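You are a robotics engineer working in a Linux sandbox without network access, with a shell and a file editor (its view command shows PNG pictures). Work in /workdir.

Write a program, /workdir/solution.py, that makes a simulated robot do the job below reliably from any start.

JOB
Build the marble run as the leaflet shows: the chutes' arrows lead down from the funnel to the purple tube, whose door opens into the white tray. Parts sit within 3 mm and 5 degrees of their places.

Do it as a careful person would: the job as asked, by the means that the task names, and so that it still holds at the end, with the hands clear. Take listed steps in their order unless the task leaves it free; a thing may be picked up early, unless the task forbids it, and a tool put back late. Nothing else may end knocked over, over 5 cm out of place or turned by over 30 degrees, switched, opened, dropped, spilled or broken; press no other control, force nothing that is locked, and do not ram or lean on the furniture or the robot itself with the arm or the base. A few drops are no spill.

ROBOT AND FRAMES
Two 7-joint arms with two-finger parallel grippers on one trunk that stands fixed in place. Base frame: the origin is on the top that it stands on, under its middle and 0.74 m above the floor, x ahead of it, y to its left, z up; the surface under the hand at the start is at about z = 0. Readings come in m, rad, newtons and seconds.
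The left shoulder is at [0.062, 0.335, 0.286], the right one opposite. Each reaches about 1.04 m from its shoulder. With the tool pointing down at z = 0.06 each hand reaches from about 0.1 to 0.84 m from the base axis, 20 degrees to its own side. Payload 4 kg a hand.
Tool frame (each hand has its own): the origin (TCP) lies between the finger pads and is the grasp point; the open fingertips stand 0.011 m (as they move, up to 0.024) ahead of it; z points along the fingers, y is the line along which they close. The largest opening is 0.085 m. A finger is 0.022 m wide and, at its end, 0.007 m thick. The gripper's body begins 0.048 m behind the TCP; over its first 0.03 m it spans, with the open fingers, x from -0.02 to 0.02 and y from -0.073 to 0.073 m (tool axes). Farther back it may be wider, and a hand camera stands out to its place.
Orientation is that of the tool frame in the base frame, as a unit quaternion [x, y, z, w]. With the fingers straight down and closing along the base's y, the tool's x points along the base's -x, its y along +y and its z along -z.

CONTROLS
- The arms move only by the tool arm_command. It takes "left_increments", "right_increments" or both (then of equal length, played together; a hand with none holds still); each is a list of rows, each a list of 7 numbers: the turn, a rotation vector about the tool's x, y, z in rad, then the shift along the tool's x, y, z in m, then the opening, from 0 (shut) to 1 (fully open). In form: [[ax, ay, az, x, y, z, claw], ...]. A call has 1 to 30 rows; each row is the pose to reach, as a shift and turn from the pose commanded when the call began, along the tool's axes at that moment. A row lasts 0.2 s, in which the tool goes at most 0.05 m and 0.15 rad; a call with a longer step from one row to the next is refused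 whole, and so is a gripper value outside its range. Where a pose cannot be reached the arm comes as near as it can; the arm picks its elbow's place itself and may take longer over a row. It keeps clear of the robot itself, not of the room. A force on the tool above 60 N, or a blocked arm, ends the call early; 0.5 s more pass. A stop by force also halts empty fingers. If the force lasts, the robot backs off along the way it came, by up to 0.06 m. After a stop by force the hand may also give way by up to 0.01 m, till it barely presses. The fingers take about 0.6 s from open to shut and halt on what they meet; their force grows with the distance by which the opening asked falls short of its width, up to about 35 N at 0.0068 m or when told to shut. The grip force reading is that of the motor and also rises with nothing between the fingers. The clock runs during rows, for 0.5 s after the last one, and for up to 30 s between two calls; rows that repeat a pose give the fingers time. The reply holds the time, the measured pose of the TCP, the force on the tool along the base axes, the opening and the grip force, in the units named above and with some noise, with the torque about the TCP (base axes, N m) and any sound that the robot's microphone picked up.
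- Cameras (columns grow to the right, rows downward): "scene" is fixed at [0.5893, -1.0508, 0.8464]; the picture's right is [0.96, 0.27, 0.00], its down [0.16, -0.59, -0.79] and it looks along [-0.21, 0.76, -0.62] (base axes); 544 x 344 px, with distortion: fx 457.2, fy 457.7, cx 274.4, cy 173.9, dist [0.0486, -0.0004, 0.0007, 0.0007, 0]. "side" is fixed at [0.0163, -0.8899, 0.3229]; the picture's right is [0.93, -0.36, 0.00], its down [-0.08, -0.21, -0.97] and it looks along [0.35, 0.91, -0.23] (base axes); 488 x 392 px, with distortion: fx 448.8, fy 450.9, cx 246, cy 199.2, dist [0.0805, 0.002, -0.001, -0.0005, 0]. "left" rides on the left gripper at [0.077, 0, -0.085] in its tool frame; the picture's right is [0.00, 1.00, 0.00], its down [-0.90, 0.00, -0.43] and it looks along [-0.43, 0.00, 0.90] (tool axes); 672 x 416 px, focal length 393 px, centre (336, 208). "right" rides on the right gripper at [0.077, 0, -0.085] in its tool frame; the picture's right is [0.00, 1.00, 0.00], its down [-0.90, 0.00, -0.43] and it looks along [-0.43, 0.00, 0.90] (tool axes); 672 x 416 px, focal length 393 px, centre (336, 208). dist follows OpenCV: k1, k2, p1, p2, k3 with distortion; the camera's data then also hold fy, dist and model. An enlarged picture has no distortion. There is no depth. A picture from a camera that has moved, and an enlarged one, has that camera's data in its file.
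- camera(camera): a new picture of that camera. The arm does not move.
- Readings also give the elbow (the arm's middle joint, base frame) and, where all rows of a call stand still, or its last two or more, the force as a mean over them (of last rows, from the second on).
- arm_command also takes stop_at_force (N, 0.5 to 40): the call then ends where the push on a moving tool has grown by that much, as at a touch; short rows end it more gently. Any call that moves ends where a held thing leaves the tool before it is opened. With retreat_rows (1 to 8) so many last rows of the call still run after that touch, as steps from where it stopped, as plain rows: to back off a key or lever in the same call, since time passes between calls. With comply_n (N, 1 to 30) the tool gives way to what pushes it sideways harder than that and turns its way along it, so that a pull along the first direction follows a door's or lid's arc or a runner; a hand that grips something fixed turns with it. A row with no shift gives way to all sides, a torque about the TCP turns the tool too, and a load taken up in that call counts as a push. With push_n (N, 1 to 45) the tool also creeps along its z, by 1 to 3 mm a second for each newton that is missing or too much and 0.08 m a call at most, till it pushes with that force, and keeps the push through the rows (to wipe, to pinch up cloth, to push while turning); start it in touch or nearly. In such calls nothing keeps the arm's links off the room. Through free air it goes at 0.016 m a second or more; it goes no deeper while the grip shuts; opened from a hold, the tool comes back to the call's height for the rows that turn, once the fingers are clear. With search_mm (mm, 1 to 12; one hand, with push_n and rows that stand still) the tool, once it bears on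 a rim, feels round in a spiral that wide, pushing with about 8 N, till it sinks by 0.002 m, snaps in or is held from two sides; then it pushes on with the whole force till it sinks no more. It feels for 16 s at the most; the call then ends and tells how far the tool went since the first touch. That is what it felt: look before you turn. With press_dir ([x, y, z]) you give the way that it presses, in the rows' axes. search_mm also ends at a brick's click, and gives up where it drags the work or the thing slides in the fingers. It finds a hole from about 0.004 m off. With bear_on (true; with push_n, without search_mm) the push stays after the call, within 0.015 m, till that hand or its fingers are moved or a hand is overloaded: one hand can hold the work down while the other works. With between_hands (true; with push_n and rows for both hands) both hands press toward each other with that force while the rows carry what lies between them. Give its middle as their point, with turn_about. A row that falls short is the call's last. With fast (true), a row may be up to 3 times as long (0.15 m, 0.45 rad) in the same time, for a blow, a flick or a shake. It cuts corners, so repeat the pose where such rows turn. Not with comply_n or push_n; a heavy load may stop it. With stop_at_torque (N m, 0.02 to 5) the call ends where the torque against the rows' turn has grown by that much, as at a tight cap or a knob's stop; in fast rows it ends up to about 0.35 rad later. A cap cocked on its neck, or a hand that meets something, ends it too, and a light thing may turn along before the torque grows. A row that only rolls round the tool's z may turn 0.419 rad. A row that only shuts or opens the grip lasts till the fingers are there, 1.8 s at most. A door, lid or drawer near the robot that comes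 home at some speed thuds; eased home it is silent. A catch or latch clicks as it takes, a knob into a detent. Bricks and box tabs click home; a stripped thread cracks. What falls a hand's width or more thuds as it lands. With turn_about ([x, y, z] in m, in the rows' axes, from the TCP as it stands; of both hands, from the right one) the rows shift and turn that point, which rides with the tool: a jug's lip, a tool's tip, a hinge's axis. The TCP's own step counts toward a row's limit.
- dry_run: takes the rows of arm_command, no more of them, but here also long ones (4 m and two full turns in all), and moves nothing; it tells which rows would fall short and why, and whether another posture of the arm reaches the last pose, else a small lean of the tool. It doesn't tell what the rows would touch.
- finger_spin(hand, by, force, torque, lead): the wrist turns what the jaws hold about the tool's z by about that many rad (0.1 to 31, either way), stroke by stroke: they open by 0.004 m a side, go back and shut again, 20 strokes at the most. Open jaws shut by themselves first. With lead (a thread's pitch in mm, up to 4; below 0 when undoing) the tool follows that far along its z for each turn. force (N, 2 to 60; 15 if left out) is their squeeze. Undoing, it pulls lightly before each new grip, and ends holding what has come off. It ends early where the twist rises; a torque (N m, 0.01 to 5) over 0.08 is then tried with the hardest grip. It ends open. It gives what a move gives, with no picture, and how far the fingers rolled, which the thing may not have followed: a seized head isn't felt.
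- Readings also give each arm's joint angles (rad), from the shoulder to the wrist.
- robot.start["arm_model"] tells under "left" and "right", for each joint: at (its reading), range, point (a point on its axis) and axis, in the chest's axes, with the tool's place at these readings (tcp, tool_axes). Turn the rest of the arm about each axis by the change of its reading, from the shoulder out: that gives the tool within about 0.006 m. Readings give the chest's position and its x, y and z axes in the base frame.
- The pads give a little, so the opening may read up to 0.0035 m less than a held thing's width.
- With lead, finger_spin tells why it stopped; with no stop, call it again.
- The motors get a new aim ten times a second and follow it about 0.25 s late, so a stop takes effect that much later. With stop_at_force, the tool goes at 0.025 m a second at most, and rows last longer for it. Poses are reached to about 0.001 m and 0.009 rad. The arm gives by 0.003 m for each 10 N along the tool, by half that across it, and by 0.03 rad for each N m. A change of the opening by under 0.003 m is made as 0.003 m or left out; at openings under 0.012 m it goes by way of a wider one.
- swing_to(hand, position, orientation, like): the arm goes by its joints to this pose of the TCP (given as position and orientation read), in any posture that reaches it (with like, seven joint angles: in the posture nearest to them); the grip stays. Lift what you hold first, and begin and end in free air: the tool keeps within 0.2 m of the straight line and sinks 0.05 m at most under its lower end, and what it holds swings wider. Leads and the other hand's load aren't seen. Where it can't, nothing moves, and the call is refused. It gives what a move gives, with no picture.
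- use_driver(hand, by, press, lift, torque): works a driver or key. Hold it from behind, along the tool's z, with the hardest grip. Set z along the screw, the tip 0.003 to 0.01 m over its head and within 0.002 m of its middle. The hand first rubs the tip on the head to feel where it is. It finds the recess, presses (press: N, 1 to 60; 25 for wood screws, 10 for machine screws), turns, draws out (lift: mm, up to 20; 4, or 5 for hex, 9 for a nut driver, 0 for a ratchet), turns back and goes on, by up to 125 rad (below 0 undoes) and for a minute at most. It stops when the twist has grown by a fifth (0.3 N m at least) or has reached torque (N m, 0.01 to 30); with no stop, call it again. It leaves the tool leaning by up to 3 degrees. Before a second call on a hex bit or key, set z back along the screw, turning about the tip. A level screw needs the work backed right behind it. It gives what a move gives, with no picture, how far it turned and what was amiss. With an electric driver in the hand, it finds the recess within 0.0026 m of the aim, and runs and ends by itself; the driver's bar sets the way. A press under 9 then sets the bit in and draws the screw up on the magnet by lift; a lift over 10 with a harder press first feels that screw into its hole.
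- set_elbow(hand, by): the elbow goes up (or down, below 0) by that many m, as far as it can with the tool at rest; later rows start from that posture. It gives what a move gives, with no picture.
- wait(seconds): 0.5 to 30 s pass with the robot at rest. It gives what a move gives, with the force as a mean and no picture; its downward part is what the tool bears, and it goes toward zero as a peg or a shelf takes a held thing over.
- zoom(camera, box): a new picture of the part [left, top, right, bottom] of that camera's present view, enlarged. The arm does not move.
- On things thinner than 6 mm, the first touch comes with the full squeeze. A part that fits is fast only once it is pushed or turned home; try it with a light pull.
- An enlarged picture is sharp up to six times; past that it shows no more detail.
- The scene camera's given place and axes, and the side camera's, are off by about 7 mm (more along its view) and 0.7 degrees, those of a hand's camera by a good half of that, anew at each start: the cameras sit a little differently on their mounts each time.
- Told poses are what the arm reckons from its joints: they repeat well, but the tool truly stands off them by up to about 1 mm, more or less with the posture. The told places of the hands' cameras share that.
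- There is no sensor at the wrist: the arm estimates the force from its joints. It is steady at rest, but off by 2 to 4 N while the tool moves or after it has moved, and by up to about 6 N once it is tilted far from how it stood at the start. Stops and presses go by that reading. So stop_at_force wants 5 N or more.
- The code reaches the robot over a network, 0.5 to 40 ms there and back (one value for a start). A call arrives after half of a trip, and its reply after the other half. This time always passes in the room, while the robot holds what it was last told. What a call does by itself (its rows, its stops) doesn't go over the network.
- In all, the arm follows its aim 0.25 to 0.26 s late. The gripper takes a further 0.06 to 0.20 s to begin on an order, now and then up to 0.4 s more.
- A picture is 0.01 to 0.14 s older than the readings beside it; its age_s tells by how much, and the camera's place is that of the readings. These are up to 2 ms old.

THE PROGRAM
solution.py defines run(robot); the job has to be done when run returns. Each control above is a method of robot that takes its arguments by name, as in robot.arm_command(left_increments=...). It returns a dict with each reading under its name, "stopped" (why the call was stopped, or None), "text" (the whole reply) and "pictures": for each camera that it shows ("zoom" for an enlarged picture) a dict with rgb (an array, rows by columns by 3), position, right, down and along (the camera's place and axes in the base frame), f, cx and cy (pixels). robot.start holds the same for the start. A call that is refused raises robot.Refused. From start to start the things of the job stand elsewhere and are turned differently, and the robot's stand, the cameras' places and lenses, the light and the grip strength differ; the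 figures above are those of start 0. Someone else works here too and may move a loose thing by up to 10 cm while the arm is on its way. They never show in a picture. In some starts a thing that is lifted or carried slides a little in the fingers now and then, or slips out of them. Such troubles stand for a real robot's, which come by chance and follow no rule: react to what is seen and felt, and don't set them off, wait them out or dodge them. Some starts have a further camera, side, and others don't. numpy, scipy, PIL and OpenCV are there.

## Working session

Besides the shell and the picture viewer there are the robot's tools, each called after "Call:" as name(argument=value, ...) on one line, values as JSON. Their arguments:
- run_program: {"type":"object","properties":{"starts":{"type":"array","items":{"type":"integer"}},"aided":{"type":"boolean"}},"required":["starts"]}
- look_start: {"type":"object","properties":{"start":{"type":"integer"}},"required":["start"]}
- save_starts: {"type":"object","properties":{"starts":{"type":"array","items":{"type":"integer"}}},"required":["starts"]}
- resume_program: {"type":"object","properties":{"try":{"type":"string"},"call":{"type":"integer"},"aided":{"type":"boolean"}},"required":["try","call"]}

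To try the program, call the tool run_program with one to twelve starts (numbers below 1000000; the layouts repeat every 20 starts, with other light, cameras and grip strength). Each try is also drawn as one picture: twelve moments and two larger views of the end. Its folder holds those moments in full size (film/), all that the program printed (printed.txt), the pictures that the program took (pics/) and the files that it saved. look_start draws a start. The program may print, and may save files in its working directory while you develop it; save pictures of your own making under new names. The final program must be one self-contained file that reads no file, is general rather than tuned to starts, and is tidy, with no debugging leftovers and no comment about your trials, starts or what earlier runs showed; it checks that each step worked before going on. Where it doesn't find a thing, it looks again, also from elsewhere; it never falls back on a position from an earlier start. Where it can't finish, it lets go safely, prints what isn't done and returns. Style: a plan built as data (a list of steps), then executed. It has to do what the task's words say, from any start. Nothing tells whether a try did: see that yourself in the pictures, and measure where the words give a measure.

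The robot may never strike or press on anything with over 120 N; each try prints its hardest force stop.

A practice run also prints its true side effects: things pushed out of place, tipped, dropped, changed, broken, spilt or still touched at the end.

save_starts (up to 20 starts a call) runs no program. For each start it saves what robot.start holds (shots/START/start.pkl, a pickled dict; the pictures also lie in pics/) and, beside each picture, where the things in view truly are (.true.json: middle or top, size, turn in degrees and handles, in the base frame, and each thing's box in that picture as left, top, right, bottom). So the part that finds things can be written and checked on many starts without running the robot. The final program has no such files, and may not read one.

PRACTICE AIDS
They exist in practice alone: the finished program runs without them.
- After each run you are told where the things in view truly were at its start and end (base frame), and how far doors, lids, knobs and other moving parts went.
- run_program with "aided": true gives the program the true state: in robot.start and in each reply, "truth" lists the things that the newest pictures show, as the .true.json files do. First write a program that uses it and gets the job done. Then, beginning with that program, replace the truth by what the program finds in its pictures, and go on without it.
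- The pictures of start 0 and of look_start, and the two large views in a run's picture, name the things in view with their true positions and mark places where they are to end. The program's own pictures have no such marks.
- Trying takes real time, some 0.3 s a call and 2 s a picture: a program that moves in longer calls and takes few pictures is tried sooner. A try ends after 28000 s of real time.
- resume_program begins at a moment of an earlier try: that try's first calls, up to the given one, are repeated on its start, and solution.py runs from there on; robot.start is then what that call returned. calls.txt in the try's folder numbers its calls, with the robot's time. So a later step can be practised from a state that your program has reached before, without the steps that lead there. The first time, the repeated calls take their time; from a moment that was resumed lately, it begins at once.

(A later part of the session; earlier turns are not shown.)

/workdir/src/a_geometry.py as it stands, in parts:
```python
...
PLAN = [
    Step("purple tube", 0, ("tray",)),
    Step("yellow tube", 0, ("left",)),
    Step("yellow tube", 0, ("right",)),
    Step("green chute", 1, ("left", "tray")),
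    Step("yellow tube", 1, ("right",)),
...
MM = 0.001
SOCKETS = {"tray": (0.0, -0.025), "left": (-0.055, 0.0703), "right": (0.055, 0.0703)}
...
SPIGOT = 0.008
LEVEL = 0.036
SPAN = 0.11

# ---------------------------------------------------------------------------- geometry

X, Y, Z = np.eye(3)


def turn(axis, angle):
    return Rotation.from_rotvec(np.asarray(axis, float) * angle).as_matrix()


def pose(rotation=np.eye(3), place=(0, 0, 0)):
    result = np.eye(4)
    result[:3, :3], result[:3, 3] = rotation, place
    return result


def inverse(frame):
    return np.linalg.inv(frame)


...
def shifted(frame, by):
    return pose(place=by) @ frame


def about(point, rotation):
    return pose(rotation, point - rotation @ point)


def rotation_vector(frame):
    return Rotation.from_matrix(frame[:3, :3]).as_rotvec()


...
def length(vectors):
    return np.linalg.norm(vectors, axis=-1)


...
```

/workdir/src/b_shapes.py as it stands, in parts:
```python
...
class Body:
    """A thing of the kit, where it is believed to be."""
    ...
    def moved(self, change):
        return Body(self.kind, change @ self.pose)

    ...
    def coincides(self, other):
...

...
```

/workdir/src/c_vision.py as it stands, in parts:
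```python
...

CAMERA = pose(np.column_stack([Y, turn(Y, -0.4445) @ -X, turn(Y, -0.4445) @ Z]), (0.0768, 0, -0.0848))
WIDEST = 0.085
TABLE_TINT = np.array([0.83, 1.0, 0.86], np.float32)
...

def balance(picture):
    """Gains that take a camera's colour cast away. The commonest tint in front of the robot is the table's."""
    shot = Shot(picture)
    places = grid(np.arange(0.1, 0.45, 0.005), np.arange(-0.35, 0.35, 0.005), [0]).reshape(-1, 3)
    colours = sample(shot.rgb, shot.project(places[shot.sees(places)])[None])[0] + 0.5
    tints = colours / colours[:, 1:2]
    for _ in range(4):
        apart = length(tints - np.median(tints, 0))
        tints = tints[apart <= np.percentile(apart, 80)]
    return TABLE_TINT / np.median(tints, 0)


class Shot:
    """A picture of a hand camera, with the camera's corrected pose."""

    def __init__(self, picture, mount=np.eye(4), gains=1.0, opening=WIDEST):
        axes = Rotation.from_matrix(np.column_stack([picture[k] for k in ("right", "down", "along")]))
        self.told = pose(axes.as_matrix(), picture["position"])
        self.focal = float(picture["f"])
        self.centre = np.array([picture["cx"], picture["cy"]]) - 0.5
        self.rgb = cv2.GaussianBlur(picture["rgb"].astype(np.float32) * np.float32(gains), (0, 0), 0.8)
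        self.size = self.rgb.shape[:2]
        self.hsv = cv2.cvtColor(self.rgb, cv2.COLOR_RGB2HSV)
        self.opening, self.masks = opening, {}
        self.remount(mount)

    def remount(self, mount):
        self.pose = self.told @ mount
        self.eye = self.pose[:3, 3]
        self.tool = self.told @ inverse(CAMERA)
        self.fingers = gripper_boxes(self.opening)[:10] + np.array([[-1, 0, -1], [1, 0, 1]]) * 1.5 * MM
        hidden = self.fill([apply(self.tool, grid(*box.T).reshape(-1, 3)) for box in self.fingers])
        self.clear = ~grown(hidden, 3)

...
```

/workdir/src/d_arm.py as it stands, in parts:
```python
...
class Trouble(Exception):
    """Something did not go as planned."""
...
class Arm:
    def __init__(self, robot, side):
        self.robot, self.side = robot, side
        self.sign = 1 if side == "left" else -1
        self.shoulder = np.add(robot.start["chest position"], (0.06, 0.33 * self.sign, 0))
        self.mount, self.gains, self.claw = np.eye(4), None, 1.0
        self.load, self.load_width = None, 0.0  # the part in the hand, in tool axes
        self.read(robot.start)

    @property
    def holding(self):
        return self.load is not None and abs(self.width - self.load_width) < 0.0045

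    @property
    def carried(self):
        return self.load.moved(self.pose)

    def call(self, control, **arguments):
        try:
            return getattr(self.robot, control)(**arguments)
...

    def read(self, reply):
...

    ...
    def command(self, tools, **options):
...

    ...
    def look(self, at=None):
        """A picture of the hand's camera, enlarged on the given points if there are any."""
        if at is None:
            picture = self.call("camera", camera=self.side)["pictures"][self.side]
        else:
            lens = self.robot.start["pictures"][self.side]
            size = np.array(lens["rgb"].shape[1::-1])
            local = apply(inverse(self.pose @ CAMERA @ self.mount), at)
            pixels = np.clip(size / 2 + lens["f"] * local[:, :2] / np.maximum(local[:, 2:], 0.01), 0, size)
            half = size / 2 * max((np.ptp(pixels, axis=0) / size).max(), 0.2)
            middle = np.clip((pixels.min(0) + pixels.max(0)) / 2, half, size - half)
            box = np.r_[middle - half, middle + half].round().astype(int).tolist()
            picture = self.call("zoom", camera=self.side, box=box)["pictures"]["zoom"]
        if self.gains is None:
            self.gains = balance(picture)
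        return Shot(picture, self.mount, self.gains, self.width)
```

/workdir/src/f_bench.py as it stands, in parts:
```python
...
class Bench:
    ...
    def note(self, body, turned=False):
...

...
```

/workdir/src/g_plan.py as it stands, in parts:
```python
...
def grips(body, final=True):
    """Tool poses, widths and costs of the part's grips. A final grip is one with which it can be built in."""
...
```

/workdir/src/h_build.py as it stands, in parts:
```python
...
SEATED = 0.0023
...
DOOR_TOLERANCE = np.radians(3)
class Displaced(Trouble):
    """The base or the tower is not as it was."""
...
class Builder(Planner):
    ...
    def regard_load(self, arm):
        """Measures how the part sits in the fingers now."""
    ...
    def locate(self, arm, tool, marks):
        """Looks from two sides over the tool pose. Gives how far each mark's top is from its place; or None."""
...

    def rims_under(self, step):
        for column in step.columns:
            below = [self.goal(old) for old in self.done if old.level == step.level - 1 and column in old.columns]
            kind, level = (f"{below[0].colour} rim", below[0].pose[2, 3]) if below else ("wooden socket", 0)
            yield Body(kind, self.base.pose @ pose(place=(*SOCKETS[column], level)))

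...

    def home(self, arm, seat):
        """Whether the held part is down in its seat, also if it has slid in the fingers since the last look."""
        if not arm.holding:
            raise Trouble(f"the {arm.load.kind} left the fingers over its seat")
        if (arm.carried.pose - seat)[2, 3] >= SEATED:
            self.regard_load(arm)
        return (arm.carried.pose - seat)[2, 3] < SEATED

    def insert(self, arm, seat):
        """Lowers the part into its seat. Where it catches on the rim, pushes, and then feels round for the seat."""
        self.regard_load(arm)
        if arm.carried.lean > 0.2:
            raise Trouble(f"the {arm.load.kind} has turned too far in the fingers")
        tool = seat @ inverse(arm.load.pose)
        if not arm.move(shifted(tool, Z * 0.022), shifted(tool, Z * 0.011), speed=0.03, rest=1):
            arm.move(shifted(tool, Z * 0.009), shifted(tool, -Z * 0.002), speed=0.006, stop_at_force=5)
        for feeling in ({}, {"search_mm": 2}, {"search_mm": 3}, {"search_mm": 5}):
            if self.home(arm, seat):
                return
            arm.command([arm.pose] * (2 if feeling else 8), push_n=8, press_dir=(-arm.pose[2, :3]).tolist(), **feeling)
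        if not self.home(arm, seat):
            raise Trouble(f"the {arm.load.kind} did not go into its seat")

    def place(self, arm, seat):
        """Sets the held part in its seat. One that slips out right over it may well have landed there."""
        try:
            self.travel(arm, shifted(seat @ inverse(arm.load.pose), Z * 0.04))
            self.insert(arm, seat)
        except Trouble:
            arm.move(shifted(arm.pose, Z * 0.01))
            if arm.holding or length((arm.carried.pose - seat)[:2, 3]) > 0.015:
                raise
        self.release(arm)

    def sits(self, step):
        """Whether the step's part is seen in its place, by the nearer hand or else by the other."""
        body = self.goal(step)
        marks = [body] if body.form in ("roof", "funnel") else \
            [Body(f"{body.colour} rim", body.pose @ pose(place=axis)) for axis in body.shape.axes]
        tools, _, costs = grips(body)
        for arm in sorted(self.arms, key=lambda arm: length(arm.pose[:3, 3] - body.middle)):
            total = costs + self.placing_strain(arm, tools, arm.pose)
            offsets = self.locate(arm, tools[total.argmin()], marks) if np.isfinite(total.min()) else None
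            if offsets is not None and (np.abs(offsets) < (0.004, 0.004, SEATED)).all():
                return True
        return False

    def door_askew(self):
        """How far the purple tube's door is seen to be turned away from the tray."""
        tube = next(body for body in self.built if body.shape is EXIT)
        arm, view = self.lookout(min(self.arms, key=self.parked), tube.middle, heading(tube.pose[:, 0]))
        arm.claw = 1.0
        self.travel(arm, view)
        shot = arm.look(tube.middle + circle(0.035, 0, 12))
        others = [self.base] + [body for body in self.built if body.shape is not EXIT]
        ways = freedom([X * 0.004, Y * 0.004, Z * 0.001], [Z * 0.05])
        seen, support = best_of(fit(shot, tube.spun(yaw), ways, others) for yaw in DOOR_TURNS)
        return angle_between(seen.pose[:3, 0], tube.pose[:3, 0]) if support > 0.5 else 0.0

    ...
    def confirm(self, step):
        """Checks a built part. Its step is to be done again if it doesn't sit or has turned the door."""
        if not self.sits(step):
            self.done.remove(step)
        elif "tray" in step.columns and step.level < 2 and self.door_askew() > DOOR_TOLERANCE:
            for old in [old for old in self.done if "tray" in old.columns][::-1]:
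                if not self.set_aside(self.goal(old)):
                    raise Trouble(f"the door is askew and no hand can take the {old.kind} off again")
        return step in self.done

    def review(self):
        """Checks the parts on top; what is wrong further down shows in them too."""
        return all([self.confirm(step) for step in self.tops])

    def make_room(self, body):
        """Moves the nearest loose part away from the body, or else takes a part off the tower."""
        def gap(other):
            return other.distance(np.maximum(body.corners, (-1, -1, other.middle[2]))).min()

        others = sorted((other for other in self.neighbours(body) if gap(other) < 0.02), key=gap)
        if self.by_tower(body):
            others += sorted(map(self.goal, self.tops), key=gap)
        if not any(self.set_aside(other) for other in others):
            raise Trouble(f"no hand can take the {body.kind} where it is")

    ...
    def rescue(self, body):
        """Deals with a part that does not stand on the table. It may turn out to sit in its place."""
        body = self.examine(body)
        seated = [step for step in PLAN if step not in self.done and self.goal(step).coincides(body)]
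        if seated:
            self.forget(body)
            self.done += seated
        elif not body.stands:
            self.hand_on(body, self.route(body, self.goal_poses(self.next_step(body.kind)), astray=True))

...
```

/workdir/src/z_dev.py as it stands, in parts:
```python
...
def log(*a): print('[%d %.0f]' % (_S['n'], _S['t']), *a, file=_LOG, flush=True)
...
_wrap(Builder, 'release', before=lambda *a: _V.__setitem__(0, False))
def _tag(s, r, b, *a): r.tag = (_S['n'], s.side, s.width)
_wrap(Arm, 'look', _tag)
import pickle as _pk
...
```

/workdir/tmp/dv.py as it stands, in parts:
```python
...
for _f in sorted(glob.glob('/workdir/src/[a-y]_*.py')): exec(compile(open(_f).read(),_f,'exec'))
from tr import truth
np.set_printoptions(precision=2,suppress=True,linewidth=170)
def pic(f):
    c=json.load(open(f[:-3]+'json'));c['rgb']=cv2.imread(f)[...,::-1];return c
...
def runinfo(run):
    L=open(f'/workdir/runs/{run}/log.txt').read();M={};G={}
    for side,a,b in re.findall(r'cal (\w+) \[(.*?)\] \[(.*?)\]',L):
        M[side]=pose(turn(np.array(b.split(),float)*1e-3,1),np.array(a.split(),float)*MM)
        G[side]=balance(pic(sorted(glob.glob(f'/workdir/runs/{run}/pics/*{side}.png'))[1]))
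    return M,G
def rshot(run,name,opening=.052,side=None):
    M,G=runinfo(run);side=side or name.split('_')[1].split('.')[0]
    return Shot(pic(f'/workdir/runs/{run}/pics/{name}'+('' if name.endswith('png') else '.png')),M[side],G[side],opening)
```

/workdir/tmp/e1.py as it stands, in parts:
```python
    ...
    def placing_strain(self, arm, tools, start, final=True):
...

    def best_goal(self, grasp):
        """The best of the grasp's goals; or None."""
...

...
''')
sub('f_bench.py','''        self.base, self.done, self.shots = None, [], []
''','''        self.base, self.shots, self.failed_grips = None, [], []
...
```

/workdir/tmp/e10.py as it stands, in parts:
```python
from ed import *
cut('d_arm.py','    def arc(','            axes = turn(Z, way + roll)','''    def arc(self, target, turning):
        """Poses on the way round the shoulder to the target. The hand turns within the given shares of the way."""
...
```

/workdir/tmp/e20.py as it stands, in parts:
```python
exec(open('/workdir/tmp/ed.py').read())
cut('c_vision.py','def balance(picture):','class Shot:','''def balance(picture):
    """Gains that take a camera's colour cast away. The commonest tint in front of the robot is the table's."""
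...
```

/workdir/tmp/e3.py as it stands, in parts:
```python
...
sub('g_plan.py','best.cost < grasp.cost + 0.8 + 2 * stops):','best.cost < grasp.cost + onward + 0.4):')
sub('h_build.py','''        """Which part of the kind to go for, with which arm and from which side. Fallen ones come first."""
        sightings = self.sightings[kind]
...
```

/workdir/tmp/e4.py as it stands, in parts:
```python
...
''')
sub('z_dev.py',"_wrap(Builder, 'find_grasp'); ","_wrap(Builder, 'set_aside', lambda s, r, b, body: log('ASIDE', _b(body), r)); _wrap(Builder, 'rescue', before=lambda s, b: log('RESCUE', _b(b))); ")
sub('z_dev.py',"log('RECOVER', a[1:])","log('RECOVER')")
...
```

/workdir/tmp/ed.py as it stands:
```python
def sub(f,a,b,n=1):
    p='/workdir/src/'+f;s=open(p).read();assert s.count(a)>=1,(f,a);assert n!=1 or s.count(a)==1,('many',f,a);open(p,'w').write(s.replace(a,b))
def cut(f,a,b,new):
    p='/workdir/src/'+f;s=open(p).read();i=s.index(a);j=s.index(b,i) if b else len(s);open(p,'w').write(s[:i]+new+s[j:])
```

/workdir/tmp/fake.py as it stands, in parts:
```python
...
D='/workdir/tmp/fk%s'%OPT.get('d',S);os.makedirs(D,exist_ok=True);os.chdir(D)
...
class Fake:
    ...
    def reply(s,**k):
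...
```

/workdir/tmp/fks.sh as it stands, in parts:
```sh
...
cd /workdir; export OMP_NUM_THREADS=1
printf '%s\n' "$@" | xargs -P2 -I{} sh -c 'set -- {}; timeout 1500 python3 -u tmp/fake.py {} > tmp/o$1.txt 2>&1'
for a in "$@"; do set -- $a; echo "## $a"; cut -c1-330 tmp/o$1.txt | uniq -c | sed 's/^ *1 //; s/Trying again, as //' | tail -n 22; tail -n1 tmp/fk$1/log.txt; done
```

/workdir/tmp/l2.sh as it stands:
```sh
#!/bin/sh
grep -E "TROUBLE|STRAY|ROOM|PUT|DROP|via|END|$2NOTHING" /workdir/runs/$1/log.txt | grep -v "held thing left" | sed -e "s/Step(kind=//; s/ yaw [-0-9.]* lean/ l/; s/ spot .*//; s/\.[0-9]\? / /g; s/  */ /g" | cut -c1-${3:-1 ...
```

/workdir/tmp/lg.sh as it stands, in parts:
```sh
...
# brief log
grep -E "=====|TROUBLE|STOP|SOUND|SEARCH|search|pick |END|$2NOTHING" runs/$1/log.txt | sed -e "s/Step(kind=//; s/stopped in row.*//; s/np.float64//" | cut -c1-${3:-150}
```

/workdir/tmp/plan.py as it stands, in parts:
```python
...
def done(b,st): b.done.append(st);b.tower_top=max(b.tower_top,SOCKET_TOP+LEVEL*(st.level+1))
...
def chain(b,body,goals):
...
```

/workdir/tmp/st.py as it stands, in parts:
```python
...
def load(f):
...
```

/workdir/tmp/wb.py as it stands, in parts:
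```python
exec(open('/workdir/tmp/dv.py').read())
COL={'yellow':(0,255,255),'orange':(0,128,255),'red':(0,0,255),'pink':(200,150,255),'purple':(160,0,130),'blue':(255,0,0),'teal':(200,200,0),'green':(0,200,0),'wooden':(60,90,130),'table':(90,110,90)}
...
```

```bash
cd /workdir/tmp && grep -n "CAMERA\|Shot(\|balance(" ../src/*.py | cut -c1-150 && cat > e9.py <<'E'
from ed import *
sub('c_vision.py','''CAMERA = pose(np.column_stack([Y, turn(Y, -0.4445) @ -X, turn(Y, -0.4445) @ Z]), (0.0768, 0, -0.0848))
''','')
sub('c_vision.py','''def balance(picture):
    """Gains that take a camera's colour cast away. The commonest tint in front of the robot is the table's."""
    shot = Shot(picture)
''','''def told_pose(picture):
    axes = Rotation.from_matrix(np.column_stack([picture[k] for k in ("right", "down", "along")]))
    return pose(axes.as_matrix(), picture["position"])


def balance(shot):
    """Gains that take a camera's colour cast away. The commonest tint in front of the robot is the table's."""
''')
sub('c_vision.py','''    def __init__(self, picture, mount=np.eye(4), gains=1.0, opening=WIDEST):
        axes = Rotation.from_matrix(np.column_stack([picture[k] for k in ("right", "down", "along")]))
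        self.told = pose(axes.as_matrix(), picture["position"])
''','''    def __init__(self, picture, tool, opening, mount=np.eye(4), gains=1.0):
        self.told, self.tool = told_pose(picture), tool
''')
sub('c_vision.py','''        self.tool = self.told @ inverse(CAMERA)
''','')
sub('d_arm.py','''        self.read(robot.start)
''','''        self.read(robot.start)
        self.camera = inverse(self.pose) @ told_pose(robot.start["pictures"][side])
''')
sub('d_arm.py','''            picture = self.call("camera", camera=self.side)["pictures"][self.side]
''','''            reply = self.call("camera", camera=self.side)
''')
sub('d_arm.py','self.pose @ CAMERA @ self.mount','self.pose @ self.camera @ self.mount')
sub('d_arm.py','''            picture = self.call("zoom", camera=self.side, box=box)["pictures"]["zoom"]
        if self.gains is None:
            self.gains = balance(picture)
        return Shot(picture, self.mount, self.gains, self.width)
''','''            reply = self.call("zoom", camera=self.side, box=box)
        self.read(reply)
        picture = reply["pictures"][self.side if at is None else "zoom"]
        if self.gains is None:
            self.gains = balance(Shot(picture, self.pose, self.width))
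        return Shot(picture, self.pose, self.width, self.mount, self.gains)
''')
sub('z_dev.py',"def _tag(s, r, b, *a): r.tag = (_S['n'], s.side, s.width)\n_wrap(Arm, 'look', _tag)",
"_CAM = pose(np.column_stack([Y, turn(Y, -0.4445) @ -X, turn(Y, -0.4445) @ Z]), (0.0768, 0, -0.0848))\n"
"def _tag(s, r, b, *a): r.tag = (_S['n'], s.side, s.width); D = inverse(s.pose) @ r.told @ inverse(_CAM); log('      cam', s.side, D[:3, 3] / MM, rotation_vector(D) * 1e3, 'settled', (s.pose - b)[:3, 3] @ b[:3, :3] / MM)\n_wrap(Arm, 'look', _tag, lambda s, *a: s.pose)")
# per-column review
cut('f_bench.py','    @property\n    def tops','    @property\n    def loose','''    def above(self, step):
        """The steps whose parts rest on this one's, directly or not."""
        stack = [step]
        for other in PLAN:
            if other in self.done and any(carries(lower, other) for lower in stack):
                stack.append(other)
        return stack[1:]

    def open_columns(self, step):
        return [column for column in step.columns if not any(column in other.columns for other in self.above(step))]

''')
sub('a_geometry.py','''SPAN = 0.11
''','''SPAN = 0.11


def carries(lower, upper):
    return upper.level == lower.level + 1 and bool(set(lower.columns) & set(upper.columns))

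''')
cut('h_build.py','    def rims_under','    def home','''    def top_mark(self, column, level):
        """What stands on top of the column when it is built up to below that level."""
        below = [self.goal(step) for step in self.done if step.level == level - 1 and column in step.columns]
        if below and below[0].form in ("roof", "funnel"):
            return below[0]
        kind, height = (f"{below[0].colour} rim", below[0].pose[2, 3]) if below else ("wooden socket", 0)
        return Body(kind, self.base.pose @ pose(place=(*SOCKETS[column], height)))

    def viewpoints(self, step):
        """For each hand, the nearer first, a tool pose over which it can look at the step's place."""
        body = self.goal(step)
        tools, _, costs = grips(body)
        for arm in sorted(self.arms, key=lambda arm: length(arm.pose[:3, 3] - body.middle)):
            total = costs + self.placing_strain(arm, tools, arm.pose)
            if np.isfinite(total.min()):
                yield arm, tools[total.argmin()]

    def measure_seat(self, step, grasp):
        """Gives the goal pose as the rims under it really stand, and moves the base's pose along."""
        goal, rims = self.best_goal(grasp), [self.top_mark(column, step.level) for column in step.columns]
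        views = itertools.chain([(grasp.arm, goal @ inverse(grasp.body.pose) @ grasp.tool)], self.viewpoints(step))
        for arm, tool in views:
            offsets = self.locate(arm, tool, rims)
            if offsets is not None and np.abs(offsets[:, 2]).max() < 0.0035:
                twist = np.cross(goal[:3, 0], offsets[-1] - offsets[0])[2] / SPAN
                change = shifted(about(goal[:3, 3], turn(Z, twist)), offsets.mean(0) * (1, 1, 0))
                self.base = self.base.moved(change)
                return shifted(change @ goal, Z * offsets[:, 2].mean() / 2)
        raise Displaced(f"the seat of the {step.kind} is not where it was")

''')
cut('h_build.py','    def home','    def insert','''    def home(self, arm, seat, within):
        """Whether the held part is down in its seat, also if it has slid in the fingers since the last look."""
        if not arm.holding:
            raise Trouble(f"the {arm.load.kind} left the fingers over its seat")
        if (arm.carried.pose - seat)[2, 3] >= within:
            self.regard_load(arm)
        return (arm.carried.pose - seat)[2, 3] < within

''')
cut('h_build.py','        for feeling in ({}','    def place','''        if self.home(arm, seat, SEATED):
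            return
        for feeling in ({}, {"search_mm": 2}, {"search_mm": 3}):
            arm.command([arm.pose] * (2 if feeling else 8), push_n=8, press_dir=(-arm.pose[2, :3]).tolist(), **feeling)
            if self.home(arm, seat, SPIGOT / 2):
                return
        raise Trouble(f"the {arm.load.kind} did not go into its seat")

''')
cut('h_build.py','    def sits','    def door_askew','''    def sits(self, step):
        """Whether the step's part is seen in its place, by the nearer hand or else by the other."""
        marks = [self.top_mark(column, step.level + 1) for column in self.open_columns(step)]
        for arm, tool in self.viewpoints(step):
            offsets = self.locate(arm, tool, marks)
            if offsets is not None and (np.abs(offsets) < (0.004, 0.004, SEATED)).all():
                return True
        return False

''')
sub('h_build.py','''        if not self.sits(step):
            self.done.remove(step)
        elif "tray" in step.columns and step.level < 2 and self.door_askew() > DOOR_TOLERANCE:
            for old in [old for old in self.done if "tray" in old.columns][::-1]:
''','''        if not self.sits(step):
            for old in [step, *self.above(step)]:
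                self.done.remove(old)
                self.note(self.goal(old))
        elif "tray" in self.open_columns(step) and step.level < 2 and self.door_askew() > DOOR_TOLERANCE:
            for old in [PLAN[0], *self.above(PLAN[0])][::-1]:
''')
sub('h_build.py','''        """Checks the parts on top; what is wrong further down shows in them too."""
        return all([self.confirm(step) for step in self.tops])
''','''        """Checks the top of each column; what is wrong further down shows there too."""
        tops = [step for step in self.done if self.open_columns(step)]
        return all([step in self.done and self.confirm(step) for step in tops])
''')
sub('h_build.py','''            others += sorted(map(self.goal, self.tops), key=gap)
''','''            others += sorted((self.goal(step) for step in self.done if not self.above(step)), key=gap)
''')
sub('h_build.py','''        seated = [step for step in PLAN if step not in self.done and self.goal(step).coincides(body)]
''','''        pending = [step for step in PLAN if step not in self.done]
        seated = [step for step in pending
                  if self.goal(step).coincides(body) and not any(carries(lower, step) for lower in pending)]
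''')
E
python3 e9.py && cd .. && ./mk.sh && python3 - <<'E'
import re
for f,a,b in [('tmp/dv.py',"def pic(f):","CAMERA=pose(np.column_stack([Y, turn(Y, -0.4445) @ -X, turn(Y, -0.4445) @ Z]), (0.0768, 0, -0.0848))\ndef mkshot(p,mount=np.eye(4),gains=1.0,opening=WIDEST): return Shot(p,told_pose(p)@inverse(CAMERA),opening,mount,gains)\ndef pic(f):"),
 ('tmp/dv.py',"balance(pic(sorted(glob.glob(f'/workdir/runs/{run}/pics/*{side}.png'))[1]))","balance(mkshot(pic(sorted(glob.glob(f'/workdir/runs/{run}/pics/*{side}.png'))[1])))"),
 ('tmp/dv.py',"return Shot(pic(f'/workdir/runs","return mkshot(pic(f'/workdir/runs"),
 ('tmp/fake.py',"from tr import truth\n","from tr import truth\nCAMERA=pose(np.column_stack([Y, turn(Y, -0.4445) @ -X, turn(Y, -0.4445) @ Z]), (0.0768, 0, -0.0848))\n")]:
    s=open(f).read();assert a in s,a;open(f,'w').write(s.replace(a,b))
E
for r in 17 1005; do echo "## $r"; grep -E "TROUBLE|STRAY|ROOM|PUT|via|END|RESCUE|ASIDE|SITS.*False|SEARCH|SLID|STOP" runs/022_start$r/log.txt | sed -e "s/Step(kind=//; s/ yaw [-0-9.]* lean/ l/; s/ spot .*//; s/\.[0-9]\? / /g; s/  */ /g" | cut -c1-130; done; grep -c "search" runs/022*/log.txt; grep -c "push" runs/022*/log.txt
```

```text
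../src/c_vision.py:3:CAMERA = pose(np.column_stack([Y, turn(Y, -0.4445) @ -X, turn(Y, -0.4445) @ Z]), (0.0768, 0, -0.0848))
../src/c_vision.py:41:def balance(picture):
../src/c_vision.py:43:    shot = Shot(picture)
../src/c_vision.py:70:        self.tool = self.told @ inverse(CAMERA)
../src/d_arm.py:148:            local = apply(inverse(self.pose @ CAMERA @ self.mount), at)
../src/d_arm.py:155:            self.gains = balance(picture)
../src/d_arm.py:156:        return Shot(picture, self.mount, self.gains, self.width)
2025 solution.py
## 17
[88 171] STOP left stopped in row 9 (left hand): the held thing left the tool; the commanded pose is now the measured one [0.43 0.
[88 171] TROUBLE fly the left arm stopped on its way: stopped in row 9 (left hand): the held thing left the tool; the commanded po
[97 185] SITS yellow tube False
[97 185] TROUBLE advance a part does not sit as it should
[121 219] SEARCH yellow tube
[151 284] STRAY yellow tube [426 147 38.3] l 0 0.97
[151 284] RESCUE yellow tube [426 147 38.3] l 0.5
[168 320] STRAY yellow tube [426 147 38.2] l 0 0.96
[171 342] pick left cost 0.13 yaw 97 tilt 0 via w 36 tip [ 0 -0 16.]
[180 357] PUT yellow tube [327 -12 22 ] l 0 tilt -0
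[211 396] TROUBLE advance the yellow tube is no longer where it was
[213 399] SEARCH yellow tube
[439 769] STOP left stopped in row 4 (left hand): the held thing left the tool; the commanded pose is now the measured one [ 0.51 
[439 769] TROUBLE take the pink roof did not come up with the hand
[441 772] SEARCH pink roof
[469 817] STRAY pink roof [516 -29 18 ] l 89 0.86
[469 817] RESCUE pink roof [516 -29 18 ] l 89.9
[486 857] STRAY pink roof [516 -29 18 ] l 89 0.84
[489 881] pick right cost 3.16 yaw -164 tilt -0 via w 38 tip [ -0 -14 19.]
[498 896] PUT pink roof [377 -30 18 ] l 90 tilt 4
[498 896] RESCUE pink roof [377 -30 18 ] l 90.0
[514 926] STRAY pink roof [383 -25 18.2] l 89 0.89
[517 949] pick right cost 2.32 yaw -71 tilt -36 via w 36 tip [ 0 -4 12.]
[529 970] PUT pink roof [393 -61 19 ] l 0 tilt 53
[585 1057] END real 1187 cpu 170 pics 185
## 1005
[185 336] pick left cost 4.30 yaw -15 tilt -24 via w 36 tip [-55 -4 37.]
[189 347] STOP left stopped in row 23 (left hand): the held thing left the tool; the commanded pose is now the measured one [ 0.28
[189 347] TROUBLE fly the left arm stopped on its way: stopped in row 23 (left hand): the held thing left the tool; the commanded 
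[191 350] SEARCH blue chute
[384 660] END real 782 cpu 64 pics 117
runs/022_start1000/log.txt:0
runs/022_start1001/log.txt:4
runs/022_start1002/log.txt:1
runs/022_start1005/log.txt:0
runs/022_start1006/log.txt:2
runs/022_start1009/log.txt:0
runs/022_start1015/log.txt:1
runs/022_start17/log.txt:1
runs/022_start1000/log.txt:1
runs/022_start1001/log.txt:4
runs/022_start1002/log.txt:1
runs/022_start1005/log.txt:0
runs/022_start1006/log.txt:2
runs/022_start1009/log.txt:2
runs/022_start1015/log.txt:1
runs/022_start17/log.txt:3
```

```bash
cd /workdir && ls && wc -l src/*.py && cat mk.sh && cat tmp/fks.sh && ls runs | tail -5
```

```text
__pycache__
dev
mk.sh
pics
runs
shots
solution.py
src
start0
tmp
   136 src/a_geometry.py
   166 src/b_shapes.py
   271 src/c_vision.py
   161 src/d_arm.py
   245 src/e_find.py
   363 src/f_bench.py
   206 src/g_plan.py
   388 src/h_build.py
    89 src/z_dev.py
  2025 total
#!/bin/sh
cd /workdir; if [ "$1" = final ]; then cat src/[a-y]_*.py > solution.py; else cat src/[a-z]_*.py > solution.py; fi; python3 -m py_compile solution.py; wc -l solution.py
#!/bin/bash
# usage: fks.sh "args1" "args2" ... ; two at a time
cd /workdir; export OMP_NUM_THREADS=1
printf '%s\n' "$@" | xargs -P2 -I{} sh -c 'set -- {}; timeout 1500 python3 -u tmp/fake.py {} > tmp/o$1.txt 2>&1'
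for a in "$@"; do set -- $a; echo "## $a"; cut -c1-330 tmp/o$1.txt | uniq -c | sed 's/^ *1 //; s/Trying again, as //' | tail -n 22; tail -n1 tmp/fk$1/log.txt; done
022_start1005
022_start1006
022_start1009
022_start1015
022_start17
```

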